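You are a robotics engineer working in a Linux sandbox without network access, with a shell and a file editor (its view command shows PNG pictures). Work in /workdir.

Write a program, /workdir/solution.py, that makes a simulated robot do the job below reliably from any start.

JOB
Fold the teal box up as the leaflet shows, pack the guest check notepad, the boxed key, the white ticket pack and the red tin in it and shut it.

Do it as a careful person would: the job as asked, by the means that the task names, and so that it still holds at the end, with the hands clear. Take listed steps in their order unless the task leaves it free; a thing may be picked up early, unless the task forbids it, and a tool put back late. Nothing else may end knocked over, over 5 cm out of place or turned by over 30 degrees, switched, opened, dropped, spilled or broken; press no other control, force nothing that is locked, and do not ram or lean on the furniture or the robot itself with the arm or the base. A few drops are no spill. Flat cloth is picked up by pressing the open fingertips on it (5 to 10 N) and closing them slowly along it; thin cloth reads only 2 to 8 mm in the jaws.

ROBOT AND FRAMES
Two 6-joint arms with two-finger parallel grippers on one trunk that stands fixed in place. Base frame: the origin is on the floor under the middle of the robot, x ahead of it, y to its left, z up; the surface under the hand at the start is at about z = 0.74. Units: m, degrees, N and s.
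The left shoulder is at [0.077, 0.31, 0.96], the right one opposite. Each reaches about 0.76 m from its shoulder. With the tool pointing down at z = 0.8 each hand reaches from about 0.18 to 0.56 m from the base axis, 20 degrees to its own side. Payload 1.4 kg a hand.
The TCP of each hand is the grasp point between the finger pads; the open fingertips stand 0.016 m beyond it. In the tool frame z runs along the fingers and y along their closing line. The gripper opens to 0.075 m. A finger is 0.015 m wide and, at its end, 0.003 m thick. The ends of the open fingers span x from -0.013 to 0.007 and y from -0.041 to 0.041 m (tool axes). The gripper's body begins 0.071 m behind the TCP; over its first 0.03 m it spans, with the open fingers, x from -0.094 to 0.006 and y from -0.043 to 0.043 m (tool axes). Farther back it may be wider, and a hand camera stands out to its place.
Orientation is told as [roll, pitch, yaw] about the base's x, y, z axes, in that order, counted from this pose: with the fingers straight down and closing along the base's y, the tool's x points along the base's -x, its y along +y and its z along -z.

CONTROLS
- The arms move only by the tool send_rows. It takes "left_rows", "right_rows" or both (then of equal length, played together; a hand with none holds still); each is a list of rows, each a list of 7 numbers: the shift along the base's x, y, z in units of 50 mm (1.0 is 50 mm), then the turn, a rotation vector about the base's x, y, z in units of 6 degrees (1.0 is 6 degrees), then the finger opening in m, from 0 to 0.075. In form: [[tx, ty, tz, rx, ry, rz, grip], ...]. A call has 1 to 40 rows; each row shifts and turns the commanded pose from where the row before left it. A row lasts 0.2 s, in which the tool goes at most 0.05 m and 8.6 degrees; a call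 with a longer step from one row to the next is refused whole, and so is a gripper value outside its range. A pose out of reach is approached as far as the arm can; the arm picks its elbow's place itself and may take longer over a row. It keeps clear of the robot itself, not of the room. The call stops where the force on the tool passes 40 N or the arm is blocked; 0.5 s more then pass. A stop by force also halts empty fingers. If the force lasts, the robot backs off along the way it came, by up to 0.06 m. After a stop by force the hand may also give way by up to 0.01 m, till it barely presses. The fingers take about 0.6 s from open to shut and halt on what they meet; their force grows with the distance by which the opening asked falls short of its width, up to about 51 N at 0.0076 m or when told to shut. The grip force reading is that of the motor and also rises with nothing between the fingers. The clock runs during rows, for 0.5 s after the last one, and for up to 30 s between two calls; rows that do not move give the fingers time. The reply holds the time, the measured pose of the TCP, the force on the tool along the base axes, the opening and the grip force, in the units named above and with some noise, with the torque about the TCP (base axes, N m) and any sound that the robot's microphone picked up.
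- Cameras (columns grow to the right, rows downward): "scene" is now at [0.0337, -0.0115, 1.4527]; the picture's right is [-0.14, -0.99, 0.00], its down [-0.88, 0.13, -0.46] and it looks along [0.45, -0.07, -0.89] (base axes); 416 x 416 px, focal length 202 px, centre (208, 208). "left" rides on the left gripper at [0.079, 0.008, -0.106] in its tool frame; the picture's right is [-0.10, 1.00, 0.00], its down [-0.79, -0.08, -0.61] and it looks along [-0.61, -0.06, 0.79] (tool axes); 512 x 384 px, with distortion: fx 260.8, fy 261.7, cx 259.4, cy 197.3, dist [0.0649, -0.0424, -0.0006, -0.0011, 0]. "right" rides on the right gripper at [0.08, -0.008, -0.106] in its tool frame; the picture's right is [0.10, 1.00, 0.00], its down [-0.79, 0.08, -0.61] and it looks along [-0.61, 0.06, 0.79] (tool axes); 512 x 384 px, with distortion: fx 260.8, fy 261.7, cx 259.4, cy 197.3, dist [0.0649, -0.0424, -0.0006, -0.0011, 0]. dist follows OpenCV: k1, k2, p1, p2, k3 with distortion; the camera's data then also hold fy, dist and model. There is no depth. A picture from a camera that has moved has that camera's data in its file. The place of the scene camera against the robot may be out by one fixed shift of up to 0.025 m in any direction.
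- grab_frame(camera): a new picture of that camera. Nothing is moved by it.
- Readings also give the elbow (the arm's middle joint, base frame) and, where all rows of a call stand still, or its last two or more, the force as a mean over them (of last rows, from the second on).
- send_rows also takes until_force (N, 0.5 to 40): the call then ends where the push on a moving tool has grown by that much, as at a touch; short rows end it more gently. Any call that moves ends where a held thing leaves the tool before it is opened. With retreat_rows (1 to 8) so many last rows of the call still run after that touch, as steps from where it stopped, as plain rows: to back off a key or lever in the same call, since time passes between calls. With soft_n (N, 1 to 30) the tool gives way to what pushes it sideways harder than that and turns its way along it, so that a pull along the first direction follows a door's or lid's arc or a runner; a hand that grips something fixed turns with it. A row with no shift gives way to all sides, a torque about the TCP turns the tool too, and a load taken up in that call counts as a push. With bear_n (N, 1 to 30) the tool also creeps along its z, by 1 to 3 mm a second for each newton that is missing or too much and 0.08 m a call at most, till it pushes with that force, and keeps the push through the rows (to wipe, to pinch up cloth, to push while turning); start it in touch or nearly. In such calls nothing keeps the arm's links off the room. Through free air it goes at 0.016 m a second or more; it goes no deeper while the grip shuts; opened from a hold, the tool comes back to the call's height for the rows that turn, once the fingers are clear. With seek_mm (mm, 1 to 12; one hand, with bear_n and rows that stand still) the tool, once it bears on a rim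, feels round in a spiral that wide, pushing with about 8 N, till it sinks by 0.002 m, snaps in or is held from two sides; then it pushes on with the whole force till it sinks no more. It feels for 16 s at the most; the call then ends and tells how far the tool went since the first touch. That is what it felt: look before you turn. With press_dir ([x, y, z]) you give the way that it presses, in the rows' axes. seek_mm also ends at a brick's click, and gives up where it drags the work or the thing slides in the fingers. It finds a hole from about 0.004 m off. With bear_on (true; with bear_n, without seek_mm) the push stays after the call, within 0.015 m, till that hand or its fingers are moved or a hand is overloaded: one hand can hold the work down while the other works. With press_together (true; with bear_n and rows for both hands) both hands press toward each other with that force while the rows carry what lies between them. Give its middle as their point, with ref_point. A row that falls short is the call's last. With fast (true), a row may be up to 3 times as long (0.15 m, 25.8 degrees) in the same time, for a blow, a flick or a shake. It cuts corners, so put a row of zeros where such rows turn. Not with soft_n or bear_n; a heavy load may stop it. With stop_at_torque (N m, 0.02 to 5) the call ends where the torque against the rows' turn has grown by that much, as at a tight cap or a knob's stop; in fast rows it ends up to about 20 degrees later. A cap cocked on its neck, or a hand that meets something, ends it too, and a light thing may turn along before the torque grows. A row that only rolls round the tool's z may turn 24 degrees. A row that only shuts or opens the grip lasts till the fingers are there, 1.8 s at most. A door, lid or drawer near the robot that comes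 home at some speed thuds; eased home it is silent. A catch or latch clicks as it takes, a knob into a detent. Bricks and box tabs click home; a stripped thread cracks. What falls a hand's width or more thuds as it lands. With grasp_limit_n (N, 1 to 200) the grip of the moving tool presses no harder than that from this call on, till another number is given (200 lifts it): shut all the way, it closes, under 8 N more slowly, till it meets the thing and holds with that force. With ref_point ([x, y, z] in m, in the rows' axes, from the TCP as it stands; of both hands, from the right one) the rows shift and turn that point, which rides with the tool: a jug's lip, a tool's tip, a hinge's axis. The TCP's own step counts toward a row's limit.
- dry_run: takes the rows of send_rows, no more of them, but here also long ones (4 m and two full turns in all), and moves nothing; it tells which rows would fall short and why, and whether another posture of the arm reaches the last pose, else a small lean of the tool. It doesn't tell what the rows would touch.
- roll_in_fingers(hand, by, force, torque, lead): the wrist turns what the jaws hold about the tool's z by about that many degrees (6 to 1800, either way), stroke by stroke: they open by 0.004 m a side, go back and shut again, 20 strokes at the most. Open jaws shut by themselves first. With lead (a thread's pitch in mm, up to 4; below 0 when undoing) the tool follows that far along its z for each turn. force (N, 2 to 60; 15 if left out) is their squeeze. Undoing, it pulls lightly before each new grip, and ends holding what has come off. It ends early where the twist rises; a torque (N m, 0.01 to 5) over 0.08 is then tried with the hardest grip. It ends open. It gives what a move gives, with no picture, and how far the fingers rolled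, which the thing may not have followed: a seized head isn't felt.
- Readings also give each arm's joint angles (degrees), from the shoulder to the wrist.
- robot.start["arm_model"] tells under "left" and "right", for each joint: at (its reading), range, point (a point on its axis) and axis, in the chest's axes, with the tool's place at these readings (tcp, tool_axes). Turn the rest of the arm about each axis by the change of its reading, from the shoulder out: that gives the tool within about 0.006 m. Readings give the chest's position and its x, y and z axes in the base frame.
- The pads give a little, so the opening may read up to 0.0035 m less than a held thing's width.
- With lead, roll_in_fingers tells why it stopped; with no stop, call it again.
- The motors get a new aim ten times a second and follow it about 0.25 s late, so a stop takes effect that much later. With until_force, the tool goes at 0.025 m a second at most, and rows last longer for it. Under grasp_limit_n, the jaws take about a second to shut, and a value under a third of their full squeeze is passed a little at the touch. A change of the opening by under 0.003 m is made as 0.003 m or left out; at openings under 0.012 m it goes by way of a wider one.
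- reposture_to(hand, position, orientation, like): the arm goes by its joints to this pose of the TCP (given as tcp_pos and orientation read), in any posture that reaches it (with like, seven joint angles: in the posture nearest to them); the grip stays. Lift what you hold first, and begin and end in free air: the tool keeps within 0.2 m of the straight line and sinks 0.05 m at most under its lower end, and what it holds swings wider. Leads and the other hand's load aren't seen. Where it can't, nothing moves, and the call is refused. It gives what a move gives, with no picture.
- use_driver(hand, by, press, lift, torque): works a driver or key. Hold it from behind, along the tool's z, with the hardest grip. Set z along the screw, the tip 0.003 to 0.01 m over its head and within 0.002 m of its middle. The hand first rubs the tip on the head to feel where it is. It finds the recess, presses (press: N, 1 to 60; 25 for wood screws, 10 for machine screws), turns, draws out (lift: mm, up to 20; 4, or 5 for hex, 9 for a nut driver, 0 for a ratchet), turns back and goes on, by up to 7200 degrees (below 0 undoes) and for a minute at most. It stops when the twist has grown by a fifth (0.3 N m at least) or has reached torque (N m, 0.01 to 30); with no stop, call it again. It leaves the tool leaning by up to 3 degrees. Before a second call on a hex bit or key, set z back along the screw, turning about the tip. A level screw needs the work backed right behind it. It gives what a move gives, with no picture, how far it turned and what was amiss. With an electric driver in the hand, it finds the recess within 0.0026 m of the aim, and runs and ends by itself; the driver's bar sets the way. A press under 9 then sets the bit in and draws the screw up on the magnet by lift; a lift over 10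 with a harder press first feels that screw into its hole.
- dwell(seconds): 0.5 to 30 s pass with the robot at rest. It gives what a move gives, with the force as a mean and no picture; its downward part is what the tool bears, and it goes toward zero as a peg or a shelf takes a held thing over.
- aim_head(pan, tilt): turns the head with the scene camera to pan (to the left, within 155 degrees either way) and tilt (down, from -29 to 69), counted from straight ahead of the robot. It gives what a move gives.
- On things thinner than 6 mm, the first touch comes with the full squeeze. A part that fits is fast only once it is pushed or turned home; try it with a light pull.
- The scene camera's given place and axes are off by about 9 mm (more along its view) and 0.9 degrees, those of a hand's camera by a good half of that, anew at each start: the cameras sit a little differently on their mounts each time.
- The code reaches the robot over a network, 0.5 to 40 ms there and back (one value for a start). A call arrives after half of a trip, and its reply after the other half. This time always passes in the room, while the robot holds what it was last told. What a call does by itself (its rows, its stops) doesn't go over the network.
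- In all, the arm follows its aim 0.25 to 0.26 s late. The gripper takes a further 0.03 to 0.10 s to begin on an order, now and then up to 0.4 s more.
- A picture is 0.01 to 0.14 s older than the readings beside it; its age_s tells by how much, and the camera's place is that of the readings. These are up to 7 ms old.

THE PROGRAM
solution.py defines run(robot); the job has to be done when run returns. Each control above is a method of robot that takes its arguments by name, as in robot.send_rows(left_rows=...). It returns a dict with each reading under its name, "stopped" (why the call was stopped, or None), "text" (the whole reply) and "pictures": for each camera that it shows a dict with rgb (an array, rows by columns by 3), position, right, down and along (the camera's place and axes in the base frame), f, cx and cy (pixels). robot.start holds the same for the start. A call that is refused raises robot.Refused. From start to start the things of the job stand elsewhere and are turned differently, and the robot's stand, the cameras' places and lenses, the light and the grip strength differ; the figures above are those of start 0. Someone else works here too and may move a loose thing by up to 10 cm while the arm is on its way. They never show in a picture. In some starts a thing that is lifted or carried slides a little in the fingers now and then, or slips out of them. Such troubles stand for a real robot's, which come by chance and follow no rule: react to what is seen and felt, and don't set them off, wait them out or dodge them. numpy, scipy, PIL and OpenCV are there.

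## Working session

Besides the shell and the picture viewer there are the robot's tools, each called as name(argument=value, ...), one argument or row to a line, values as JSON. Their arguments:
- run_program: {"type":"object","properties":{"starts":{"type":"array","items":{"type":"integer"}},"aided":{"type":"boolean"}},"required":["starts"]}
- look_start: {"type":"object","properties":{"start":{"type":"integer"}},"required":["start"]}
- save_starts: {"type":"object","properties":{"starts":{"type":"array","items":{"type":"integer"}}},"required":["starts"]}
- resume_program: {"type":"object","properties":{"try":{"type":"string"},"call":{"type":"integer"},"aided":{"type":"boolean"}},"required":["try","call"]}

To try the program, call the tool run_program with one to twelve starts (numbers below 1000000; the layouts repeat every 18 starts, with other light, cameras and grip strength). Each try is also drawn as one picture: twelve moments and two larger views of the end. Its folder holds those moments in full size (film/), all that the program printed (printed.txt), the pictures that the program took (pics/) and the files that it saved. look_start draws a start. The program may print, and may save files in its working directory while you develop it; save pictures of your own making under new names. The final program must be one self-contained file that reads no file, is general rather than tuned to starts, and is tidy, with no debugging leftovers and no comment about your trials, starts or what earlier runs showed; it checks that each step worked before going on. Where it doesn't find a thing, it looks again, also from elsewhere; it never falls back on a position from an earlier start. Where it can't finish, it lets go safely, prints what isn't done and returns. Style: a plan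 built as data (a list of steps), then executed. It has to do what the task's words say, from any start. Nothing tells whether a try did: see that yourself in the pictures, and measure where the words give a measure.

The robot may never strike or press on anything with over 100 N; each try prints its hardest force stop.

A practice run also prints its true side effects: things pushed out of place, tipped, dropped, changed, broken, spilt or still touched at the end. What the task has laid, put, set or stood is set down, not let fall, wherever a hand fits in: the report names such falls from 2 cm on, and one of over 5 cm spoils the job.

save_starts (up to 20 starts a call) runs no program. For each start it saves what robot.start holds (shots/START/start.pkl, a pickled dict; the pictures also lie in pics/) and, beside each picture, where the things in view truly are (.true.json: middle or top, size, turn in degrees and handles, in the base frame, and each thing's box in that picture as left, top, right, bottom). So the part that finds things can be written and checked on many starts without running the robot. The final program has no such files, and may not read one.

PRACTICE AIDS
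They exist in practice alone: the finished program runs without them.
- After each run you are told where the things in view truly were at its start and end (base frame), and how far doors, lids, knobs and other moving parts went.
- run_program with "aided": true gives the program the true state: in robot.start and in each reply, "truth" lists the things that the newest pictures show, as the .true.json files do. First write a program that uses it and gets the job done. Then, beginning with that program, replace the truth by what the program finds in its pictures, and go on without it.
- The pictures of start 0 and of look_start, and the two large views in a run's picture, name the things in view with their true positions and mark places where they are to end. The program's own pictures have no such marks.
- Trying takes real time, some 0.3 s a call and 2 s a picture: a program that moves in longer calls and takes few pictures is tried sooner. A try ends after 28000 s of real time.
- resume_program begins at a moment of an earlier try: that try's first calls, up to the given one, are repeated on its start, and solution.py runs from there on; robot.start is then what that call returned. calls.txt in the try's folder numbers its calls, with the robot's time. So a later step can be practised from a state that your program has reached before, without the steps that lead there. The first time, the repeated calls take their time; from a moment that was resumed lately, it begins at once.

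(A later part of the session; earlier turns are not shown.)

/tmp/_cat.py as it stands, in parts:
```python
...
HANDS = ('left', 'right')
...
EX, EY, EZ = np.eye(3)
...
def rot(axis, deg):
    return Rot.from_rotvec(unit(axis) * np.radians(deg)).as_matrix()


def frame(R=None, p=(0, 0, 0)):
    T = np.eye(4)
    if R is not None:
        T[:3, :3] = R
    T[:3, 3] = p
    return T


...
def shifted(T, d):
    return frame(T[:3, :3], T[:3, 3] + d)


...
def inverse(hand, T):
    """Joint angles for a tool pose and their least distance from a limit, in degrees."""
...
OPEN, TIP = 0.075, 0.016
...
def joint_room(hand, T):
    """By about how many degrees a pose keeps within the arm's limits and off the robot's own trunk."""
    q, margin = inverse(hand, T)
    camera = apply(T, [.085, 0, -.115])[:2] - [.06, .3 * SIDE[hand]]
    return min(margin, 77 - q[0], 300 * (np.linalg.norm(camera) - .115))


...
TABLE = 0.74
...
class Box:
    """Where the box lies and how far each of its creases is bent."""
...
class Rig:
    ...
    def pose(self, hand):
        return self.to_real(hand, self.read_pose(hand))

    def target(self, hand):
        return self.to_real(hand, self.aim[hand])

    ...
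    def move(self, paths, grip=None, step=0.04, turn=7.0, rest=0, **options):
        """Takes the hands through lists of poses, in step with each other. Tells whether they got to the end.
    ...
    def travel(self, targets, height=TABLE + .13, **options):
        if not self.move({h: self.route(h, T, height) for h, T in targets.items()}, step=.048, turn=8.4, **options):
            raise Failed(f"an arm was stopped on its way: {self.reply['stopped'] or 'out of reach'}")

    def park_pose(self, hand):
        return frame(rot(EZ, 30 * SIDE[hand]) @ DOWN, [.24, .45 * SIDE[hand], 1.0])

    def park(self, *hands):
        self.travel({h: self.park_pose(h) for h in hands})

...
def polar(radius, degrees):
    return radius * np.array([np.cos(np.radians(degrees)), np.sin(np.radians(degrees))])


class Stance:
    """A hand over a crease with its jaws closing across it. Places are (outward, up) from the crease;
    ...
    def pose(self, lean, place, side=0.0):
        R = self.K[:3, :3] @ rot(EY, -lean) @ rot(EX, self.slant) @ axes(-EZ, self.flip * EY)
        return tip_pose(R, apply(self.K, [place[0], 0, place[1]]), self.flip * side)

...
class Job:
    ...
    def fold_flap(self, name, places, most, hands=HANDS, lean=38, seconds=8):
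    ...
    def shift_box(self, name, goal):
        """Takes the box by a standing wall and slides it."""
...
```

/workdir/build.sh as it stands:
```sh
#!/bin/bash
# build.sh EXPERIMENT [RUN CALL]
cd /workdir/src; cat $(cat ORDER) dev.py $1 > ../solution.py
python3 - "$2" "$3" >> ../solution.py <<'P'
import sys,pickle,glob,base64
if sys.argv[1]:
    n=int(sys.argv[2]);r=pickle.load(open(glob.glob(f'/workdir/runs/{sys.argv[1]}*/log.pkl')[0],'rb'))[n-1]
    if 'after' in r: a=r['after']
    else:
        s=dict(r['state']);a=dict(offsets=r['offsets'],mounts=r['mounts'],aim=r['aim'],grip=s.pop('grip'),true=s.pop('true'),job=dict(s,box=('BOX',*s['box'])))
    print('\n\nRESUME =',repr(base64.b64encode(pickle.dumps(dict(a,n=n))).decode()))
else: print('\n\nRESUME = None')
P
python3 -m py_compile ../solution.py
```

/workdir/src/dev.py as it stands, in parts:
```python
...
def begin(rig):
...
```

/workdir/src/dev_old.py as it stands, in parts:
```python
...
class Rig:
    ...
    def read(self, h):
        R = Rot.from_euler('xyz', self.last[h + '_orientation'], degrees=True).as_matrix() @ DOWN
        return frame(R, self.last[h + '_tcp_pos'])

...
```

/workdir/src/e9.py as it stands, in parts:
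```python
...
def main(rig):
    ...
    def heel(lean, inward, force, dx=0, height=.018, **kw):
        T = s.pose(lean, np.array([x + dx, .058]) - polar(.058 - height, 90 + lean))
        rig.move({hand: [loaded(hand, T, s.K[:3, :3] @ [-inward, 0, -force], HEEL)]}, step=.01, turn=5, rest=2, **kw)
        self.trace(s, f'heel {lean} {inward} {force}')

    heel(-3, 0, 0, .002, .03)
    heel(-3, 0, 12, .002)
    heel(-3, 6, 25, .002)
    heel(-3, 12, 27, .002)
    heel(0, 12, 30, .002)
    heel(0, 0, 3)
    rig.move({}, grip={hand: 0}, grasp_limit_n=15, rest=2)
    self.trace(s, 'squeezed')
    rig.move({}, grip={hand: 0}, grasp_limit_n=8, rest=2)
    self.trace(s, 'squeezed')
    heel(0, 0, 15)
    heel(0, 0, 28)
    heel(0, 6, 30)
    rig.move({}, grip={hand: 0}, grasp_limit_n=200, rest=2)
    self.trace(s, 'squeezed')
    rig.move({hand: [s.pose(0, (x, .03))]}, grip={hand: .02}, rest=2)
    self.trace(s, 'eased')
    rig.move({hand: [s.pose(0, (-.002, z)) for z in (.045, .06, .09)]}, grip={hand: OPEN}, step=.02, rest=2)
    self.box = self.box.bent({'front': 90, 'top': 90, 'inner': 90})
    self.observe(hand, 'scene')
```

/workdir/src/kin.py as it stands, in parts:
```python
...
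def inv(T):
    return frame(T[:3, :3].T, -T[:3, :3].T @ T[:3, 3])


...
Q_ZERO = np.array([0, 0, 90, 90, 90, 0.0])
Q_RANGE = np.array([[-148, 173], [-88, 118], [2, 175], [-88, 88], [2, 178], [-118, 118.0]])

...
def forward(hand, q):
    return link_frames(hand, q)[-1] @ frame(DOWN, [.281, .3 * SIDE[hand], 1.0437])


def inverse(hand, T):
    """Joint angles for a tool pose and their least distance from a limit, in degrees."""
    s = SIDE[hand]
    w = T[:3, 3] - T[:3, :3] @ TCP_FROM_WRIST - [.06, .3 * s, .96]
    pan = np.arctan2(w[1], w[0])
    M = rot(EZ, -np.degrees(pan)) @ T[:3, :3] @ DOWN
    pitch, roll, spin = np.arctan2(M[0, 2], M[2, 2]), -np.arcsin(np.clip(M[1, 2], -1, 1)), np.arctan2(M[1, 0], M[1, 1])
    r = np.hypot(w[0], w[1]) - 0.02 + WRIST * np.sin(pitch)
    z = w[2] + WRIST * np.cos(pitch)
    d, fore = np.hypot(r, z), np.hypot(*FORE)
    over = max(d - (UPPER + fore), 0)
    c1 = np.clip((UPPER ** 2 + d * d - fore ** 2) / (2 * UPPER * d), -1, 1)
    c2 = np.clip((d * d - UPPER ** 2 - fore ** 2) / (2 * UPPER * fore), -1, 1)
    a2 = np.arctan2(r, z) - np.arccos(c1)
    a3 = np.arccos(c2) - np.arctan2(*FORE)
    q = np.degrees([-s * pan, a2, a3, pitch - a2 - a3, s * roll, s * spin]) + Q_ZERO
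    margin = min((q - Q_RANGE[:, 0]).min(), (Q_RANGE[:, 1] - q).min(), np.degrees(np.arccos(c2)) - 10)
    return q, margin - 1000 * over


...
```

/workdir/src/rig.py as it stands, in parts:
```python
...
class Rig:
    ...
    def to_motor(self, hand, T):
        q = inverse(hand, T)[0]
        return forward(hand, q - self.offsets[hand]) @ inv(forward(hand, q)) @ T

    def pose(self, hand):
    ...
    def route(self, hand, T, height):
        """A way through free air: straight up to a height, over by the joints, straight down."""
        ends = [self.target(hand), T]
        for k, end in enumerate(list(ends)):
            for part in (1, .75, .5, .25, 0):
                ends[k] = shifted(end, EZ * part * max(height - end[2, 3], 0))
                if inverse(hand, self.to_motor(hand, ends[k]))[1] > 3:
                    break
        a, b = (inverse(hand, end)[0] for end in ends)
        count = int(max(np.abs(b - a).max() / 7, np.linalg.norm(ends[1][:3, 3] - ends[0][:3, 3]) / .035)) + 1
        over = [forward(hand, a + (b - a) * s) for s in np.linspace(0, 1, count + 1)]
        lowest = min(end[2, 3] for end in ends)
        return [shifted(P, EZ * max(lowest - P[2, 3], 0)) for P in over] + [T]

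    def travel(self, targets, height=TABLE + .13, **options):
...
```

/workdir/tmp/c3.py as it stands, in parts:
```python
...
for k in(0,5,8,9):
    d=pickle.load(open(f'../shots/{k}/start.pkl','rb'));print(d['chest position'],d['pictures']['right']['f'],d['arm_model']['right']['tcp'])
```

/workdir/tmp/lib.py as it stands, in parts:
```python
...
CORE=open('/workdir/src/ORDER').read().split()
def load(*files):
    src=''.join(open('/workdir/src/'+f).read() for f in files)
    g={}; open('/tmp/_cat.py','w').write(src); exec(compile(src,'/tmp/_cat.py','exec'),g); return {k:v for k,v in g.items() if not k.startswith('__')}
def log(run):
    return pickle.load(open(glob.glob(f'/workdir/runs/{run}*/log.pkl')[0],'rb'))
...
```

resume_program(
  try="031_start0",
  call=201,
  aided=true,
)

```text
start 0: the program ran to its end; ended at 401 s after 30 calls; force stops 0; side effects: order box lid is still touched; picture: runs/035_start0/film.png
truly, at the start (base frame, m): teal box middle [0.442, -0.293, 0.741], turned -3.0 degrees; guest check notepad middle [0.525, 0.176, 0.748], turned 109.0 degrees; teal box inside top [0.442, -0.292, 0.742], turned -3.0 degrees; boxed key middle [0.41, 0.143, 0.748], turned -101.0 degrees; white ticket pack middle [0.635, 0.149, 0.748], turned 20.0 degrees; red tin middle [0.408, 0.257, 0.748], turned 173.0 degrees; teal box left back ear middle [0.318, -0.186, 0.741], turned to 0.0 degrees (shut 90.0, open 0.0); teal box left lid wing middle [0.332, -0.084, 0.741], turned to 0.0 degrees (shut 90.0, open 0.0); teal box left side middle [0.313, -0.288, 0.741], turned to 0.0 degrees (shut 90.0, open 0.0); teal box back wall middle [0.446, -0.191, 0.741], turned to -0.0 degrees (shut 90.0, open 0.0); teal box lid middle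 [0.451, -0.093, 0.741], turned to 0.0 degrees (shut 90.0, open 0.0); teal box left front ear middle [0.309, -0.389, 0.741], turned to -0.0 degrees (shut 90.0, open 0.0); teal box lid flap middle [0.455, 0.001, 0.741], turned to -0.0 degrees (shut 90.0, open 0.0); teal box front wall middle [0.437, -0.396, 0.741], turned to -0.0 degrees (shut 90.0, open 0.0); teal box right back ear middle [0.575, -0.198, 0.741], turned to 0.0 degrees (shut 90.0, open 0.0); teal box right lid wing middle [0.57, -0.095, 0.741], turned to 0.0 degrees (shut 90.0, open 0.0)
truly, at the end (base frame, m): teal box middle [0.418, -0.278, 0.741], turned -3.0 degrees; guest check notepad middle [0.525, 0.176, 0.748], turned 109.0 degrees; teal box inside top [0.418, -0.276, 0.742], turned -3.0 degrees; boxed key middle [0.41, 0.143, 0.748], turned -101.0 degrees; white ticket pack middle [0.635, 0.149, 0.748], turned 20.0 degrees; teal box inner wall middle [0.414, -0.36, 0.796], turned to 67.7 degrees (shut 90.0, open 0.0); teal box wall top middle [0.413, -0.386, 0.787], turned to 44.8 degrees (shut 90.0, open 0.0); teal box lid flap middle [0.431, 0.017, 0.741], turned to 1.2 degrees (shut 90.0, open 0.0); teal box left front ear middle [0.342, -0.347, 0.769], turned to 87.8 degrees (shut 90.0, open 0.0); teal box front wall middle [0.414, -0.369, 0.763], turned to 51.6 degrees (shut 90.0, open 0.0); teal box lid middle [0.427, -0.077, 0.741], turned to 0.0 degrees (shut 90.0, open 0.0); teal box left lid wing middle [0.309, -0.068, 0.741], turned to 0.3 degrees (shut 90.0, open 0.0); teal box left side middle [0.316, -0.273, 0.769], turned to 88.5 degrees (shut 90.0, open 0.0); teal box right front ear middle [0.487, -0.354, 0.769], turned to 88.4 degrees (shut 90.0, open 0.0); teal box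 left back ear middle [0.349, -0.199, 0.769], turned to 83.4 degrees (shut 90.0, open 0.0); teal box right side middle [0.519, -0.282, 0.769], turned to 89.0 degrees (shut 90.0, open 0.0)
truly, parts that move: teal box left back ear turns from 90 (shut) to 0 (open) degrees: 0 at the start, 0 to 83.4 on the way, 83.4 at the end; teal box left lid wing turns from 90 (shut) to 0 (open) degrees: 0 at the start, 0 to 0.3 on the way, 0.3 at the end; teal box left side turns from 90 (shut) to 0 (open) degrees: 0 at the start, 0 to 89.1 on the way, 88.5 at the end; teal box back wall turns from 90 (shut) to 0 (open) degrees: -0 at the start, -0 to -0 on the way, -0 at the end; teal box lid turns from 90 (shut) to 0 (open) degrees: 0 at the start, -0.1 to 1.2 on the way, 0 at the end; teal box left front ear turns from 90 (shut) to 0 (open) degrees: -0 at the start, -0 to 90 on the way, 87.8 at the end; teal box lid flap turns from 90 (shut) to 0 (open) degrees: -0 at the start, -0 to 1.4 on the way, 1.2 at the end; teal box front wall turns from 90 (shut) to 0 (open) degrees: -0 at the start, -0 to 90.5 on the way, 51.6 at the end
   #204 front heel -3 0 0 [-17  30   3  28] lean -5.3 gap 20.5 0.9 F [0 4 0] 0.0 front:89 top:38 inner:118 side-:88 side+:88 [0.415, -0.284]
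   #206 front heel -3 0 12 [-16  23   5  21] lean -5.2 gap 20.8 1.3 F [-1  0 15] -0.1 front:89 top:48 inner:114 side-:88 side+:88 [0.415, -0.284]
   #208 front heel -3 6 25 [-21  19  -1  16] lean -6.6 gap 20.8 4.6 F [ 3 -4 27] -0.3 front:90 top:84 inner:76 side-:89 side+:89 [0.415, -0.284]
   #210 front heel -3 12 27 [-23  18  -2  16] lean -6.9 gap 20.5 3.5 F [ 8 -4 29] -0.2 front:90 top:83 inner:77 side-:89 front ear-:90 side+:89 [0.415, -0.284]
  ! 211 ['heel', 'main', 'run'] stopped in row 3 (right hand): the held thing left the tool; the commanded pose is now the []
   #212 front heel 0 12 30 [-16  27   3  25] lean -3.3 gap 19.8 0.2 F [1 1 4] -0.1 front:89 top:73 inner:87 side-:89 side+:89 [0.409, -0.287]
   #214 front heel 0 0 3 [-16  23   4  22] lean -1.3 gap 19.8 0.7 F [ 2  0 10] -0.1 front:89 top:81 inner:80 side-:89 side+:89 [0.409, -0.287]
   #216 front squeezed [-11  22   1  22] lean -0.9 gap 11.5 15.4 F [ 0 -2  8] -0.1 front:89 top:79 inner:94 side-:89 side+:89 [0.413, -0.285]
   #218 front squeezed [-11  22   0  22] lean -0.9 gap 11.2 8.7 F [-1 -3  9] 0.0 front:89 top:78 inner:95 side-:89 side+:89 [0.413, -0.285]
   #220 front heel 0 0 15 [-11  20   0  20] lean -0.9 gap 11.2 8.3 F [ 0 -3 21] -0.2 front:89 top:78 inner:95 side-:89 side+:89 [0.413, -0.285]
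   #222 front heel 0 0 28 [-12  16   0  16] lean -1.1 gap 11.2 9.0 F [ 0 -7 32] -0.3 front:89 top:78 inner:95 side-:89 side+:89 [0.413, -0.284]
   #224 front heel 0 6 30 [-16  16  -5  15] lean -1.5 gap 11.2 8.4 F [ 4 -6 34] -0.3 front:89 top:78 inner:95 side-:89 side+:89 [0.414, -0.283]
   #226 front squeezed [-15  16  -5  16] lean -1.5 gap 10.5 51.2 F [ 5 -9 35] -0.3 front:90 top:78 inner:96 side-:89 side+:89 [0.415, -0.283]
   #228 front eased [-19  20   2  19] lean -1.7 gap 20.5 0.6 F [-1  1  2] 0.0 front:89 top:76 inner:97 side-:89 side+:89 [0.418, -0.277]
  see #231 [ 0.422 -0.279] -3.1 share 0.68 err [2 1 0 0] front:92/52 top:92/45 inner:92/68 side-:87/88 side+:86/89
```

```bash
cd /workdir && python3 - <<'P'
p='src/e9.py'; s=open(p).read()
s=s.replace("""    heel(-3, 12, 27, .002)
    heel(0, 12, 30, .002)
    heel(0, 0, 3)
    rig.move({}, grip={hand: 0}, grasp_limit_n=15, rest=2)
    self.trace(s, 'squeezed')
""","""    heel(0, 0, 0, 0, .032)
    rig.move({}, grip={hand: 0}, grasp_limit_n=12, rest=2)
    self.trace(s, 'squeezed')
""").replace("""    heel(0, 0, 15)
""","""    heel(0, 0, 8)
    heel(0, 0, 15)
""")
open(p,'w').write(s)
P
./build.sh e9.py 031 201
```

```text
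(no output)
```

resume_program(
  try="031_start0",
  call=201,
  aided=true,
)

```text
start 0: the program ran to its end; ended at 400 s after 28 calls; force stops 0; side effects: order box lid is still touched; picture: runs/036_start0/film.png
truly, at the start (base frame, m): teal box middle [0.442, -0.293, 0.741], turned -3.0 degrees; guest check notepad middle [0.525, 0.176, 0.748], turned 109.0 degrees; teal box inside top [0.442, -0.292, 0.742], turned -3.0 degrees; boxed key middle [0.41, 0.143, 0.748], turned -101.0 degrees; white ticket pack middle [0.635, 0.149, 0.748], turned 20.0 degrees; red tin middle [0.408, 0.257, 0.748], turned 173.0 degrees; teal box left back ear middle [0.318, -0.186, 0.741], turned to 0.0 degrees (shut 90.0, open 0.0); teal box left lid wing middle [0.332, -0.084, 0.741], turned to 0.0 degrees (shut 90.0, open 0.0); teal box left side middle [0.313, -0.288, 0.741], turned to 0.0 degrees (shut 90.0, open 0.0); teal box back wall middle [0.446, -0.191, 0.741], turned to -0.0 degrees (shut 90.0, open 0.0); teal box lid middle [0.451, -0.093, 0.741], turned to 0.0 degrees (shut 90.0, open 0.0); teal box left front ear middle [0.309, -0.389, 0.741], turned to -0.0 degrees (shut 90.0, open 0.0); teal box lid flap middle [0.455, 0.001, 0.741], turned to -0.0 degrees (shut 90.0, open 0.0); teal box front wall middle [0.437, -0.396, 0.741], turned to -0.0 degrees (shut 90.0, open 0.0); teal box right back ear middle [0.575, -0.198, 0.741], turned to 0.0 degrees (shut 90.0, open 0.0); teal box right lid wing middle [0.57, -0.095, 0.741], turned to 0.0 degrees (shut 90.0, open 0.0)
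truly, at the end (base frame, m): teal box middle [0.416, -0.281, 0.741], turned 1.0 degrees; guest check notepad middle [0.525, 0.176, 0.748], turned 109.0 degrees; teal box inside top [0.416, -0.279, 0.742], turned 1.0 degrees; boxed key middle [0.41, 0.143, 0.748], turned -101.0 degrees; white ticket pack middle [0.635, 0.149, 0.748], turned 20.0 degrees; teal box lid flap middle [0.413, 0.015, 0.742], turned to 1.3 degrees (shut 90.0, open 0.0); teal box wall top middle [0.417, -0.353, 0.796], turned to 88.6 degrees (shut 90.0, open 0.0); teal box left front ear middle [0.345, -0.354, 0.769], turned to 89.6 degrees (shut 90.0, open 0.0); teal box lid middle [0.414, -0.08, 0.741], turned to -0.0 degrees (shut 90.0, open 0.0); teal box inner wall middle [0.417, -0.35, 0.769], turned to 90.6 degrees (shut 90.0, open 0.0); teal box front wall middle [0.417, -0.355, 0.769], turned to 89.5 degrees (shut 90.0, open 0.0); teal box left lid wing middle [0.295, -0.078, 0.741], turned to 0.3 degrees (shut 90.0, open 0.0); teal box left side middle [0.315, -0.282, 0.769], turned to 89.2 degrees (shut 90.0, open 0.0); teal box right front ear middle [0.489, -0.352, 0.769], turned to 89.6 degrees (shut 90.0, open 0.0); teal box left back ear middle [0.343, -0.206, 0.769], turned to 83.4 degrees (shut 90.0, open 0.0); teal box back wall middle [0.415, -0.178, 0.741], turned to -0.0 degrees (shut 90.0, open 0.0)
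truly, parts that move: teal box left back ear turns from 90 (shut) to 0 (open) degrees: 0 at the start, 0 to 83.4 on the way, 83.4 at the end; teal box left lid wing turns from 90 (shut) to 0 (open) degrees: 0 at the start, 0 to 0.3 on the way, 0.3 at the end; teal box left side turns from 90 (shut) to 0 (open) degrees: 0 at the start, 0 to 89.2 on the way, 89.2 at the end; teal box back wall turns from 90 (shut) to 0 (open) degrees: -0 at the start, -0 to -0 on the way, -0 at the end; teal box lid turns from 90 (shut) to 0 (open) degrees: 0 at the start, 0 to 1.2 on the way, -0 at the end; teal box left front ear turns from 90 (shut) to 0 (open) degrees: -0 at the start, -0 to 90 on the way, 89.6 at the end; teal box lid flap turns from 90 (shut) to 0 (open) degrees: -0 at the start, -0 to 1.8 on the way, 1.3 at the end; teal box front wall turns from 90 (shut) to 0 (open) degrees: -0 at the start, -0 to 90.5 on the way, 89.5 at the end
   #204 front heel -3 0 0 [-17  30   3  28] lean -5.3 gap 20.5 0.9 F [0 4 0] 0.0 front:89 top:38 inner:118 side-:88 side+:88 [0.415, -0.284]
   #206 front heel -3 0 12 [-16  23   5  21] lean -5.2 gap 20.8 1.3 F [-1  0 15] -0.1 front:89 top:48 inner:114 side-:88 side+:88 [0.415, -0.284]
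   #208 front heel -3 6 25 [-21  19  -1  16] lean -6.6 gap 20.8 4.6 F [ 3 -4 27] -0.3 front:90 top:84 inner:76 side-:89 side+:89 [0.415, -0.284]
  ! 209 ['heel', 'main', 'run'] stopped in row 5 (right hand): the held thing left the tool; the commanded pose is now the []
   #210 front heel 0 0 0 [-16  23   4  22] lean -4.6 gap 19.8 1.2 F [-1  0  1] 0.0 front:89 top:70 inner:91 side-:89 side+:89 [0.415, -0.286]
   #212 front squeezed [-7 21 -1 21] lean -3.5 gap 6.2 11.9 F [ 0 -2  0] -0.1 front:90 top:74 inner:106 side-:89 side+:89 [0.416, -0.282]
   #214 front squeezed [-7 21 -1 21] lean -3.4 gap 6.2 10.4 F [1 2 1] -0.1 front:90 top:74 inner:106 side-:89 side+:89 [0.416, -0.282]
   #216 front heel 0 0 8 [-6 20  0 20] lean -0.3 gap 6.2 10.2 F [ 0  1 12] 0.0 front:90 top:75 inner:105 side-:89 side+:89 [0.416, -0.282]
   #218 front heel 0 0 15 [-7 18 -1 18] lean -0.1 gap 6.2 10.6 F [ 0  5 17] -0.0 front:90 top:81 inner:99 side-:89 side+:89 [0.416, -0.282]
  sound 219 heard: click, click
   #220 front heel 0 0 28 [-7 15  0 15] lean -0.2 gap 6.2 10.6 F [-1  0 29] -0.0 front:90 top:88 inner:92 side-:89 side+:89 [0.416, -0.282]
   #222 front heel 0 6 30 [-10  13  -4  13] lean -0.7 gap 6.2 10.4 F [ 3  1 30] -0.1 front:90 top:89 inner:92 side-:89 front ear-:90 side+:89 [0.416, -0.282]
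   #224 front squeezed [-9 13 -4 13] lean -0.4 gap 5.6 51.2 F [ 4  1 31] -0.2 front:90 top:89 inner:91 side-:89 side+:89 [0.416, -0.282]
   #226 front eased [-13  25   7  25] lean -0.2 gap 19.5 0.0 F [0 1 0] 0.0 front:90 top:89 inner:91 side-:89 side+:89 [0.416, -0.281]
  see #229 [ 0.419 -0.282] 0.2 share 0.69 err [ 1  2  0 -1] side-:90/89 side+:86/89
```

```bash
cd /workdir && cp src/e9.py src/e13.py
cat > src/e9.py <<'P'


def main(rig):
    job = self = begin(rig)
    rig.travel({'right': rig.park_pose('right'), 'left': shifted(rig.target('left'), .15 * EZ)})
    job.fold_flap('flap', (0, -.02, .02, -.04), 173, ['left'], seconds=20)
    job.fold_flap('wing-', (.215, .205, .225), 150, ['left'])
    rig.park('left')
    job.fold_flap('wing+', (.215, .205, .225), 150, ['right'])
P
./build.sh e9.py 036 229
```

```text
(no output)
```

resume_program(
  try="036_start0",
  call=229,
  aided=true,
)

```text
start 0: the program ran to its end; ended at 403 s after 1 calls; force stops 0; side effects: none; picture: runs/037_start0/film.png
truly, at the start (base frame, m): teal box middle [0.442, -0.293, 0.741], turned -3.0 degrees; guest check notepad middle [0.525, 0.176, 0.748], turned 109.0 degrees; teal box inside top [0.442, -0.292, 0.742], turned -3.0 degrees; boxed key middle [0.41, 0.143, 0.748], turned -101.0 degrees; white ticket pack middle [0.635, 0.149, 0.748], turned 20.0 degrees; red tin middle [0.408, 0.257, 0.748], turned 173.0 degrees; teal box left back ear middle [0.318, -0.186, 0.741], turned to 0.0 degrees (shut 90.0, open 0.0); teal box left lid wing middle [0.332, -0.084, 0.741], turned to 0.0 degrees (shut 90.0, open 0.0); teal box left side middle [0.313, -0.288, 0.741], turned to 0.0 degrees (shut 90.0, open 0.0); teal box back wall middle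 [0.446, -0.191, 0.741], turned to -0.0 degrees (shut 90.0, open 0.0); teal box lid middle [0.451, -0.093, 0.741], turned to 0.0 degrees (shut 90.0, open 0.0); teal box left front ear middle [0.309, -0.389, 0.741], turned to -0.0 degrees (shut 90.0, open 0.0); teal box lid flap middle [0.455, 0.001, 0.741], turned to -0.0 degrees (shut 90.0, open 0.0); teal box front wall middle [0.437, -0.396, 0.741], turned to -0.0 degrees (shut 90.0, open 0.0); teal box right back ear middle [0.575, -0.198, 0.741], turned to 0.0 degrees (shut 90.0, open 0.0); teal box right lid wing middle [0.57, -0.095, 0.741], turned to 0.0 degrees (shut 90.0, open 0.0)
truly, at the end (base frame, m): teal box middle [0.416, -0.281, 0.741], turned 1.0 degrees; teal box inside top [0.416, -0.279, 0.742], turned 1.0 degrees; boxed key middle [0.41, 0.143, 0.748], turned -101.0 degrees; white ticket pack middle [0.635, 0.149, 0.748], turned 20.0 degrees; teal box lid flap middle [0.413, 0.015, 0.742], turned to 1.3 degrees (shut 90.0, open 0.0); teal box lid middle [0.414, -0.08, 0.741], turned to -0.0 degrees (shut 90.0, open 0.0); teal box left lid wing middle [0.295, -0.078, 0.741], turned to 0.3 degrees (shut 90.0, open 0.0); teal box back wall middle [0.415, -0.178, 0.741], turned to 0.0 degrees (shut 90.0, open 0.0); teal box left back ear middle [0.343, -0.206, 0.769], turned to 83.4 degrees (shut 90.0, open 0.0); teal box right lid wing middle [0.533, -0.075, 0.741], turned to 0.1 degrees (shut 90.0, open 0.0); teal box right back ear middle [0.488, -0.203, 0.769], turned to 80.8 degrees (shut 90.0, open 0.0); teal box left front ear middle [0.345, -0.354, 0.769], turned to 89.6 degrees (shut 90.0, open 0.0); teal box wall top middle [0.417, -0.353, 0.796], turned to 88.6 degrees (shut 90.0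, open 0.0); teal box left side middle [0.315, -0.282, 0.769], turned to 89.2 degrees (shut 90.0, open 0.0); teal box front wall middle [0.417, -0.355, 0.769], turned to 89.5 degrees (shut 90.0, open 0.0); teal box inner wall middle [0.417, -0.35, 0.769], turned to 90.6 degrees (shut 90.0, open 0.0)
truly, parts that move: teal box left back ear turns from 90 (shut) to 0 (open) degrees: 0 at the start, 0 to 83.4 on the way, 83.4 at the end; teal box left lid wing turns from 90 (shut) to 0 (open) degrees: 0 at the start, 0 to 0.3 on the way, 0.3 at the end; teal box left side turns from 90 (shut) to 0 (open) degrees: 0 at the start, 0 to 89.2 on the way, 89.2 at the end; teal box back wall turns from 90 (shut) to 0 (open) degrees: -0 at the start, -0 to -0 on the way, 0 at the end; teal box lid turns from 90 (shut) to 0 (open) degrees: 0 at the start, 0 to 1.2 on the way, -0 at the end; teal box left front ear turns from 90 (shut) to 0 (open) degrees: -0 at the start, -0 to 90 on the way, 89.6 at the end; teal box lid flap turns from 90 (shut) to 0 (open) degrees: -0 at the start, -0 to 1.8 on the way, 1.3 at the end; teal box front wall turns from 90 (shut) to 0 (open) degrees: -0 at the start, -0 to 90.5 on the way, 89.5 at the end
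  choose flap -111.9 {'hand': 'left', 'along': -0.04, 'slant': -15, 'flip': -1}
Traceback (most recent call last):
  File "solution.py", line 766, in stance_for
    return self.choose(name, options())
           ~~~~~~~~~~~^^^^^^^^^^^^^^^^^
  File "solution.py", line 742, in choose
    raise Failed(f'no hand gets at {what}')
<run_path>.Failed: no hand gets at flap
```

```bash
cd /workdir && python3 - <<'P'
import sys; sys.path.insert(0,'tmp')
from lib import *
import numpy as np
np.set_printoptions(precision=0,suppress=True,linewidth=200)
G=load(*CORE); globals().update(G)
L=log('036'); box=Box(*L[228]['after']['job']['box'][1:])
for hand in HANDS:
  for name,al in (('flap',0),('wing-',.215),('wing+',.215)):
    for flip in (1,-1):
        s=Stance(box,name,hand,al,0,flip)
        poses=[s.pose(-2, (.025, 0)), s.pose(30, (-.01, 0), -OPEN / 2), s.pose(0, (.025, .07)),s.pose(38, polar(.035, 128))]
        print(hand,name,flip,[round(joint_room(hand,T)) for T in poses],inverse(hand,poses[0])[0],inverse(hand,poses[3])[0])
P
```

```text
left flap 1 [34, -57, 19, -120] [35. 62. 63. 54. 88. 35.] [ 48.  88.  14. 108. 114.  55.]
left flap -1 [-20, -8, -20, -70] [  42.   47.   92.   40.   89. -138.] [  55.   89.   14.  110.  111. -119.]
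left wing- 1 [-27, -12, -26, -33] [ 55.  42. 100.  36.  92. 145.] [ 39.  88.  14. 109.  67. 123.]
left wing- -1 [16, -28, 17, -88] [ 61.  57.  72.  50.  92. -29.] [ 46.  88.  14. 106.  64. -51.]
left wing+ 1 [-114, -12, -116, 25] [ 40.  87.  14.  81.  89. -50.] [ 52.  64.  62.  28. 119. -45.]
left wing+ -1 [-61, -8, -63, -10] [ 33.  86.  14.  82.  89. 124.] [ 45.  50.  92.  10. 116. 128.]
right flap 1 [20, 48, 13, 53] [39. 71. 44. 66. 92. 38.] [21. 47. 95. 22. 55. 26.]
right flap -1 [-17, -23, -17, -30] [  46.   53.   80.   49.   91. -135.] [  26.   34.  120.    6.   56. -148.]
right wing- 1 [27, 17, 27, -9] [ 50.  36. 111.  31.  92. -40.] [ 35.  76.  40.  97.  69. -61.]
right wing- -1 [-11, 2, -10, 2] [ 39.  27. 129.  23.  91. 129.] [ 26.  62.  67.  86.  75. 111.]
right wing+ 1 [7, 5, 7, 3] [ 21.  75.  35.  71.  89. 111.] [ 30.  37. 119. -10. 108. 115.]
right wing+ -1 [-38, 41, -40, 36] [ 30.  86.  14.  82.  89. -60.] [ 41.  44. 103.   2. 114. -56.]
```

```bash
cd /workdir && cat > src/e9.py <<'P'


def main(rig):
    job = self = begin(rig)
    rig.travel({'right': rig.park_pose('right'), 'left': shifted(rig.target('left'), .15 * EZ)})
    rig.park('left')
    job.fold_flap('wing-', (.215, .205, .225), 150, ['right'], lean=24)
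    job.shift_box('side-', frame(rot(EZ, 33), [.45, -.33, TABLE]))
    job.fold_flap('flap', (0, .02, -.02, .04), 173, ['right'], seconds=20)
    job.fold_flap('wing+', (.215, .205, .225), 150, ['right'])
P
./build.sh e9.py 036 229
```

```text
(no output)
```

resume_program(
  try="036_start0",
  call=229,
  aided=true,
)

```text
start 0: the program ran to its end; ended at 408 s after 2 calls; force stops 0; side effects: none; picture: runs/038_start0/film.png
truly, at the start (base frame, m): teal box middle [0.442, -0.293, 0.741], turned -3.0 degrees; guest check notepad middle [0.525, 0.176, 0.748], turned 109.0 degrees; teal box inside top [0.442, -0.292, 0.742], turned -3.0 degrees; boxed key middle [0.41, 0.143, 0.748], turned -101.0 degrees; white ticket pack middle [0.635, 0.149, 0.748], turned 20.0 degrees; red tin middle [0.408, 0.257, 0.748], turned 173.0 degrees; teal box left back ear middle [0.318, -0.186, 0.741], turned to 0.0 degrees (shut 90.0, open 0.0); teal box left lid wing middle [0.332, -0.084, 0.741], turned to 0.0 degrees (shut 90.0, open 0.0); teal box left side middle [0.313, -0.288, 0.741], turned to 0.0 degrees (shut 90.0, open 0.0); teal box back wall middle [0.446, -0.191, 0.741], turned to -0.0 degrees (shut 90.0, open 0.0); teal box lid middle [0.451, -0.093, 0.741], turned to 0.0 degrees (shut 90.0, open 0.0); teal box left front ear middle [0.309, -0.389, 0.741], turned to -0.0 degrees (shut 90.0, open 0.0); teal box lid flap middle [0.455, 0.001, 0.741], turned to -0.0 degrees (shut 90.0, open 0.0); teal box front wall middle [0.437, -0.396, 0.741], turned to -0.0 degrees (shut 90.0, open 0.0); teal box right back ear middle [0.575, -0.198, 0.741], turned to 0.0 degrees (shut 90.0, open 0.0); teal box right lid wing middle [0.57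, -0.095, 0.741], turned to 0.0 degrees (shut 90.0, open 0.0)
truly, at the end (base frame, m): teal box middle [0.416, -0.281, 0.741], turned 1.0 degrees; guest check notepad middle [0.525, 0.176, 0.748], turned 109.0 degrees; teal box inside top [0.416, -0.279, 0.742], turned 1.0 degrees; boxed key middle [0.41, 0.143, 0.748], turned -101.0 degrees; white ticket pack middle [0.635, 0.149, 0.748], turned 20.0 degrees; red tin middle [0.408, 0.257, 0.748], turned 173.0 degrees; teal box left front ear middle [0.345, -0.354, 0.769], turned to 89.6 degrees (shut 90.0, open 0.0); teal box wall top middle [0.417, -0.353, 0.796], turned to 88.6 degrees (shut 90.0, open 0.0); teal box left side middle [0.315, -0.282, 0.769], turned to 89.2 degrees (shut 90.0, open 0.0); teal box front wall middle [0.417, -0.355, 0.769], turned to 89.5 degrees (shut 90.0, open 0.0); teal box inner wall middle [0.417, -0.35, 0.769], turned to 90.6 degrees (shut 90.0, open 0.0); short divider middle [0.366, -0.625, 0.755], turned -90.0 degrees; short divider middle [0.4, -0.625, 0.755], turned -90.0 degrees; divider rest middle [0.4, -0.625, 0.746], turned -90.0 degrees; teal box left back ear middle [0.343, -0.206, 0.769], turned to 83.4 degrees (shut 90.0, open 0.0); teal box right front ear middle [0.489, -0.352, 0.769], turned to 89.6 degrees (shut 90.0, open 0.0)
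truly, parts that move: teal box left back ear turns from 90 (shut) to 0 (open) degrees: 0 at the start, 0 to 83.4 on the way, 83.4 at the end; teal box left lid wing turns from 90 (shut) to 0 (open) degrees: 0 at the start, 0 to 0.3 on the way, 0.3 at the end; teal box left side turns from 90 (shut) to 0 (open) degrees: 0 at the start, 0 to 89.2 on the way, 89.2 at the end; teal box back wall turns from 90 (shut) to 0 (open) degrees: -0 at the start, -0 to -0 on the way, 0 at the end; teal box lid turns from 90 (shut) to 0 (open) degrees: 0 at the start, 0 to 0 on the way, -0 at the end; teal box left front ear turns from 90 (shut) to 0 (open) degrees: -0 at the start, -0 to 89.6 on the way, 89.6 at the end; teal box lid flap turns from 90 (shut) to 0 (open) degrees: -0 at the start, -0 to 1.3 on the way, 1.3 at the end; teal box front wall turns from 90 (shut) to 0 (open) degrees: -0 at the start, -0 to 89.5 on the way, 89.5 at the end
  ! 231 ['travel', 'park', 'main']  ['left hand out of reach, approached as far as the arm can: row 23 (row 23: joint 4 at its end (1 is at the shoulder); short by 0.013 m and 5.0 degrees)']
Traceback (most recent call last):
  File "solution.py", line 557, in park
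    self.travel({h: self.park_pose(h) for h in hands})
    ~~~~~~~~~~~^^^^^^^^^^^^^^^^^^^^^^^^^^^^^^^^^^^^^^^
  File "solution.py", line 551, in travel
    raise Failed(f"an arm was stopped on its way: {self.reply['stopped'] or 'out of reach'}")
<run_path>.Failed: an arm was stopped on its way: out of reach
```

```bash
cd /workdir && python3 - <<'P'
p='src/rig.py'; s=open(p).read()
s=s.replace("""        q = inverse(hand, T)[0]
        return forward(hand, q - self.offsets[hand]) @ inv(forward(hand, q)) @ T
""","""        \"\"\"The pose to ask the motors for, held within their range.\"\"\"
        return forward(hand, np.clip(inverse(hand, T)[0] - self.offsets[hand], *(Q_RANGE + (.5, -.5)).T))
""")
s=s.replace("""        ends = [self.target(hand), T]
        for k, end in enumerate(list(ends)):
            for part in (1, .75, .5, .25, 0):
                ends[k] = shifted(end, EZ * part * max(height - end[2, 3], 0))
                if inverse(hand, self.to_motor(hand, ends[k]))[1] > 3:
                    break
        a, b = (inverse(hand, end)[0] for end in ends)
        count = int(max(np.abs(b - a).max() / 7, np.linalg.norm(ends[1][:3, 3] - ends[0][:3, 3]) / .035)) + 1
        over = [forward(hand, a + (b - a) * s) for s in np.linspace(0, 1, count + 1)]
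        lowest = min(end[2, 3] for end in ends)
        return [shifted(P, EZ * max(lowest - P[2, 3], 0)) for P in over] + [T]
""","""        up, down = ([shifted(end, EZ * rise) for rise in np.linspace(0, most, int(np.ceil(most / .045)) + 1)]
                    for end in (self.target(hand), T) for most in [max(height - end[2, 3], 0)])
        a, b = (np.clip(inverse(hand, way[-1])[0], *Q_RANGE.T) for way in (up, down))
        count = int(max(np.abs(b - a).max() / 7, np.linalg.norm(down[-1][:3, 3] - up[-1][:3, 3]) / .035)) + 1
        over = [forward(hand, a + (b - a) * s) for s in np.linspace(0, 1, count + 1)[1:-1]]
        return up[1:] + [shifted(P, EZ * max(height - P[2, 3], 0)) for P in over] + down[::-1]
""")
open(p,'w').write(s)
p='src/kin.py'; s=open(p).read()
s=s.replace("[2, 175], [-88, 88]","[22, 175], [-88, 88]").replace("(Q_RANGE[:, 1] - q).min(), np.degrees(np.arccos(c2)) - 10)","(Q_RANGE[:, 1] - q).min())")
open(p,'w').write(s)
import pickle
st=pickle.load(open('shots/0/start.pkl','rb'))
print([j['range'] for j in st['arm_model']['right']['joints']] if 'joints' in st['arm_model']['right'] else st['arm_model']['right'])
P
./build.sh e9.py 036 229
```

```text
{'at': [25.11, 6.48, 0.0, 87.09, 86.5, 89.77, 25.16], 'range': [[-148.0, 173.0], [-88.0, 118.0], [0.0, 0.0], [2.0, 175.0], [-88.0, 88.0], [2.0, 178.0], [-118.0, 118.0]], 'point': [[0.06, -0.3, -0.0409], [0.0781, -0.2915, 0.0], [0.0781, -0.2915, 0.0], [0.1051, -0.2788, 0.2623], [0.3299, -0.1735, 0.3069], [0.3656, -0.1568, 0.2329], [0.3297, -0.1734, 0.1976]], 'axis': [[0.0, 0.0, 1.0], [-0.4244, 0.9055, 0.0], [0.0, 0.0, 0.0], [-0.4244, 0.9055, 0.0], [-0.4244, 0.9055, 0.0], [-0.9055, -0.4244, 0.0013], [-0.0029, 0.0031, -1.0]], 'slides': [False, False, False, False, False, False, False], 'tcp': [0.2853,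 -0.173, 0.0668], 'tool_axes': [[-1.0, 0.0007, 0.0029], [0.0008, 1.0, 0.0031], [-0.0029, 0.0031, -1.0]]}
```

resume_program(
  try="036_start0",
  call=229,
  aided=true,
)

```text
start 0: the program ran to its end; ended at 408 s after 2 calls; force stops 0; side effects: none; picture: runs/039_start0/film.png
truly, at the start (base frame, m): teal box middle [0.442, -0.293, 0.741], turned -3.0 degrees; guest check notepad middle [0.525, 0.176, 0.748], turned 109.0 degrees; teal box inside top [0.442, -0.292, 0.742], turned -3.0 degrees; boxed key middle [0.41, 0.143, 0.748], turned -101.0 degrees; white ticket pack middle [0.635, 0.149, 0.748], turned 20.0 degrees; red tin middle [0.408, 0.257, 0.748], turned 173.0 degrees; teal box left back ear middle [0.318, -0.186, 0.741], turned to 0.0 degrees (shut 90.0, open 0.0); teal box left lid wing middle [0.332, -0.084, 0.741], turned to 0.0 degrees (shut 90.0, open 0.0); teal box left side middle [0.313, -0.288, 0.741], turned to 0.0 degrees (shut 90.0, open 0.0); teal box back wall middle [0.446, -0.191, 0.741], turned to -0.0 degrees (shut 90.0, open 0.0); teal box lid middle [0.451, -0.093, 0.741], turned to 0.0 degrees (shut 90.0, open 0.0); teal box left front ear middle [0.309, -0.389, 0.741], turned to -0.0 degrees (shut 90.0, open 0.0); teal box lid flap middle [0.455, 0.001, 0.741], turned to -0.0 degrees (shut 90.0, open 0.0); teal box front wall middle [0.437, -0.396, 0.741], turned to -0.0 degrees (shut 90.0, open 0.0); teal box right back ear middle [0.575, -0.198, 0.741], turned to 0.0 degrees (shut 90.0, open 0.0); teal box right lid wing middle [0.57, -0.095, 0.741], turned to 0.0 degrees (shut 90.0, open 0.0)
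truly, at the end (base frame, m): teal box middle [0.416, -0.281, 0.741], turned 1.0 degrees; guest check notepad middle [0.525, 0.176, 0.748], turned 109.0 degrees; teal box inside top [0.416, -0.279, 0.742], turned 1.0 degrees; boxed key middle [0.41, 0.143, 0.748], turned -101.0 degrees; white ticket pack middle [0.635, 0.149, 0.748], turned 20.0 degrees; red tin middle [0.408, 0.257, 0.748], turned 173.0 degrees; teal box left front ear middle [0.345, -0.354, 0.769], turned to 89.6 degrees (shut 90.0, open 0.0); teal box wall top middle [0.417, -0.353, 0.796], turned to 88.6 degrees (shut 90.0, open 0.0); teal box left side middle [0.315, -0.282, 0.769], turned to 89.2 degrees (shut 90.0, open 0.0); teal box front wall middle [0.417, -0.355, 0.769], turned to 89.5 degrees (shut 90.0, open 0.0); teal box inner wall middle [0.417, -0.35, 0.769], turned to 90.6 degrees (shut 90.0, open 0.0); short divider middle [0.366, -0.625, 0.755], turned -90.0 degrees; short divider middle [0.4, -0.625, 0.755], turned -90.0 degrees; divider rest middle [0.4, -0.625, 0.746], turned -90.0 degrees; teal box left back ear middle [0.343, -0.206, 0.769], turned to 83.4 degrees (shut 90.0, open 0.0); teal box right front ear middle [0.489, -0.352, 0.769], turned to 89.6 degrees (shut 90.0, open 0.0)
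truly, parts that move: teal box left back ear turns from 90 (shut) to 0 (open) degrees: 0 at the start, 0 to 83.4 on the way, 83.4 at the end; teal box left lid wing turns from 90 (shut) to 0 (open) degrees: 0 at the start, 0 to 0.3 on the way, 0.3 at the end; teal box left side turns from 90 (shut) to 0 (open) degrees: 0 at the start, 0 to 89.2 on the way, 89.2 at the end; teal box back wall turns from 90 (shut) to 0 (open) degrees: -0 at the start, -0 to -0 on the way, 0 at the end; teal box lid turns from 90 (shut) to 0 (open) degrees: 0 at the start, 0 to 0 on the way, -0 at the end; teal box left front ear turns from 90 (shut) to 0 (open) degrees: -0 at the start, -0 to 89.6 on the way, 89.6 at the end; teal box lid flap turns from 90 (shut) to 0 (open) degrees: -0 at the start, -0 to 1.3 on the way, 1.3 at the end; teal box front wall turns from 90 (shut) to 0 (open) degrees: -0 at the start, -0 to 89.5 on the way, 89.5 at the end
  ! 231 ['travel', 'park', 'main']  ['left hand out of reach, approached as far as the arm can: row 23 (row 23: joint 4 at its end (1 is at the shoulder); short by 0.013 m and 5.0 degrees)']
Traceback (most recent call last):
  File "solution.py", line 552, in park
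    self.travel({h: self.park_pose(h) for h in hands})
    ~~~~~~~~~~~^^^^^^^^^^^^^^^^^^^^^^^^^^^^^^^^^^^^^^^
  File "solution.py", line 546, in travel
    raise Failed(f"an arm was stopped on its way: {self.reply['stopped'] or 'out of reach'}")
<run_path>.Failed: an arm was stopped on its way: out of reach
```

```bash
cd /workdir && python3 - <<'P'
import sys; sys.path.insert(0,'tmp')
from lib import *
import numpy as np
np.set_printoptions(precision=3,suppress=True,linewidth=200)
L=log('036')
for i in (205,207,208,209,210,211,225):
    r=L[i-1]; print(i,r['control'],r.get('left_contact_force'),r.get('left_tcp_pos'),r['aim']['left'][:3,3])
print(L[208]['text'][:600])
L=log('039')
for i in (230,231):
    r=L[i-1]; print(i,r['control'],r.get('left_tcp_pos'),r['left_orientation'],r['after']['aim']['left'][:3,3],r['left_joint angles'],len(r['args']['left_rows']))
L=log('027')
for i in range(118,212,6):
    r=L[i-1]; print(i,r['control'],r.get('left_contact_force'),r.get('left_tcp_pos'),r['stopped'])
P
```

```text
205 send_rows [1.1, -0.2, 13.0] [0.3722, -0.0085, 0.7489] [0.311 0.047 0.692]
207 send_rows [0.4, 0.3, 13.1] [0.3724, -0.009, 0.7488] [0.311 0.047 0.692]
208 grab_frame [0.4, 0.3, 13.1] [0.3724, -0.009, 0.7488] [0.311 0.047 0.692]
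209 send_rows [0.6, 0.1, -0.9] [0.3793, -0.0137, 0.755] [0.311 0.047 0.692]
210 grab_frame [0.6, 0.1, -0.9] [0.3793, -0.0137, 0.755] [0.311 0.047 0.692]
211 send_rows [-0.6, 0.4, 1.9] [0.3761, -0.0116, 0.7527] [0.311 0.047 0.692]
225 send_rows [0.0, 0.3, 1.2] [0.376, -0.0107, 0.7524] [0.311 0.047 0.692]
clock: 385.3
left_tcp_pos: [0.3793, -0.0137, 0.755]
left_orientation: [29.1, 0.0, -135.5]
left_contact_force: [0.6, 0.1, -0.9]
left_wrist_torque: [-0.06, -0.09, -0.01]
left_finger_gap: 0.0
left_grip_force: 35.3
left_joint angles: [51.1, 38.0, 0.0, 119.3, -6.3, 92.7, -85.1]
left_elbow: [0.175, 0.1579, 1.168]
right_tcp_pos: [0.3837, -0.3532, 0.7791]
right_orientation: [8.2, 23.4, 6.0]
right_contact_force: [0.4, 0.7, 1.0]
right_wrist_torque: [0.02, -0.01, -0.03]
right_finger_gap: 0.0198
right_grip_force: 1.2
right_joint angles: [-8.7, 58.4, 0.0, 73.5, 72.8, 87.8, -13.5]
right_elbow: [0.3021, -0.3
230 send_rows [0.374, -0.0087, 0.9023] [27.3, -0.6, -135.6] [0.311 0.047 0.842] [50.9, 17.3, 0.0, 108.9, 26.6, 91.9, -85.0] 8
231 send_rows [0.3489, 0.35, 1.0295] [16.8, 1.4, -2.2] [0.349 0.35  1.03 ] [0.0, 14.9, 0.0, 78.2, 87.6, 106.8, -2.3] 27
118 send_rows [-2.1, 0.9, 17.1] [0.3709, -0.0074, 0.7489] None
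124 dwell [-0.3, 0.4, 15.5] [0.3711, -0.0074, 0.7489] None
130 send_rows [-1.0, 0.5, 16.1] [0.3712, -0.0073, 0.7489] None
136 grab_frame [0.2, 0.1, 16.2] [0.3715, -0.0084, 0.749] None
142 grab_frame [-0.6, 0.3, 16.1] [0.3716, -0.0084, 0.7489] None
148 send_rows [0.6, 0.2, 14.8] [0.3717, -0.0084, 0.7489] None
154 send_rows [-0.4, -0.2, 15.2] [0.3717, -0.0084, 0.7489] None
160 send_rows [-0.1, -0.2, 14.7] [0.3719, -0.008, 0.7489] None
166 send_rows [0.3, 0.2, 14.6] [0.372, -0.0081, 0.7489] None
172 grab_frame [-0.2, -0.3, 16.4] [0.3721, -0.0084, 0.749] None
178 grab_frame [-0.3, -0.3, 16.2] [0.372, -0.0083, 0.7491] None
184 send_rows [-0.7, -0.9, 15.2] [0.3721, -0.0082, 0.7491] None
190 grab_frame [0.2, -0.2, 14.5] [0.3721, -0.0082, 0.7491] None
196 grab_frame [0.0, 0.6, 15.2] [0.3721, -0.0081, 0.7491] None
202 grab_frame [0.4, 0.1, 14.4] [0.3722, -0.0082, 0.7491] None
208 grab_frame [-1.2, 0.6, 15.6] [0.3721, -0.0082, 0.7491] None
```

```bash
cd /workdir && python3 - <<'P'
import sys; sys.path.insert(0,'tmp')
from lib import *
import numpy as np,glob,pickle,re
np.set_printoptions(precision=3,suppress=True,linewidth=200)
seen={}
for f in sorted(glob.glob('runs/*/log.pkl')):
    for r in pickle.load(open(f,'rb')):
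        if r.get('stopped'): seen.setdefault(re.sub(r'[\d.]+','#',r['stopped'])[:70],(f,r['stopped']))
        for l in r.get('text','').split('\n'):
            if 'reach' in l: seen.setdefault(re.sub(r'[\d.]+','#',l)[:30],(f,l))
for v in seen.values(): print(v)
L=log('036'); print(L[218].keys()); print(L[218]['text'][-300:])
P
```

```text
('runs/004_start15/log.pkl', "left hand out of reach, approached as far as the arm can: row 14 (row 14: the arm can't take that pose from this posture; short by 0.008 m and 7.0 degrees)")
('runs/005_start15/log.pkl', "stopped in row 15 (right hand): the force on the tool changed by as much as was asked; the commanded pose now lies on the row's line, as far along as the tool got")
('runs/006_start15/log.pkl', 'right hand out of reach, approached as far as the arm can: row 7 (row 7: the arm would meet the other arm; short by 0.01 m and 5.0 degrees)')
('runs/010_start15/log.pkl', 'stopped in row 3 (right hand): the held thing left the tool; the commanded pose is now the measured one')
('runs/016_start0/log.pkl', 'stopped in row 9 (right hand): the arm was blocked (hand on something outside); the commanded pose is now the measured one')
('runs/023_start0/log.pkl', 'stopped in row 3 (right hand): the force on the tool passed its limit at 40 N (the readings are from after the stop); the commanded pose is now the measured one')
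dict_keys(['stopped', 'text', 'clock', 'left_tcp_pos', 'left_orientation', 'left_contact_force', 'left_wrist_torque', 'left_finger_gap', 'left_grip_force', 'left_joint angles', 'left_elbow', 'right_tcp_pos', 'right_orientation', 'right_contact_force', 'right_wrist_torque', 'right_finger_gap', 'right_grip_force', 'right_joint angles', 'right_elbow', 'chest position', 'chest axes', 'head pan, tilt', 'taken', 'arm_model', "right joints allow a turn about the tool's z of", 'left_mean force', 'right_mean force', 'stopped in row 5 (right hand)', 'heard', 'control', 'args', 'aim', 'offsets', 'mounts', 'stack', 'after'])
.0, 74.8, 70.9, 91.0, -9.8]
right_elbow: [0.3029, -0.3339, 1.0981]
right joints allow a turn about the tool's z of: [130.0, -110.0]
chest position: [-0.0005, 0.0005, 0.9599]
chest axes: [[1.0, 0.0, 0.0004], [0.0, 1.0, -0.0003], [-0.0004, 0.0003, 1.0]]
head pan, tilt: [-9.9, 60.1]
heard: click, click
```

```bash
cd /workdir && sed -i "s/    rig.travel({'right': rig.park_pose('right'), 'left'/    rig.aim['left'] = rig.read_pose('left')\n&/" src/e9.py && ./build.sh e9.py 036 229
```

```text
(no output)
```

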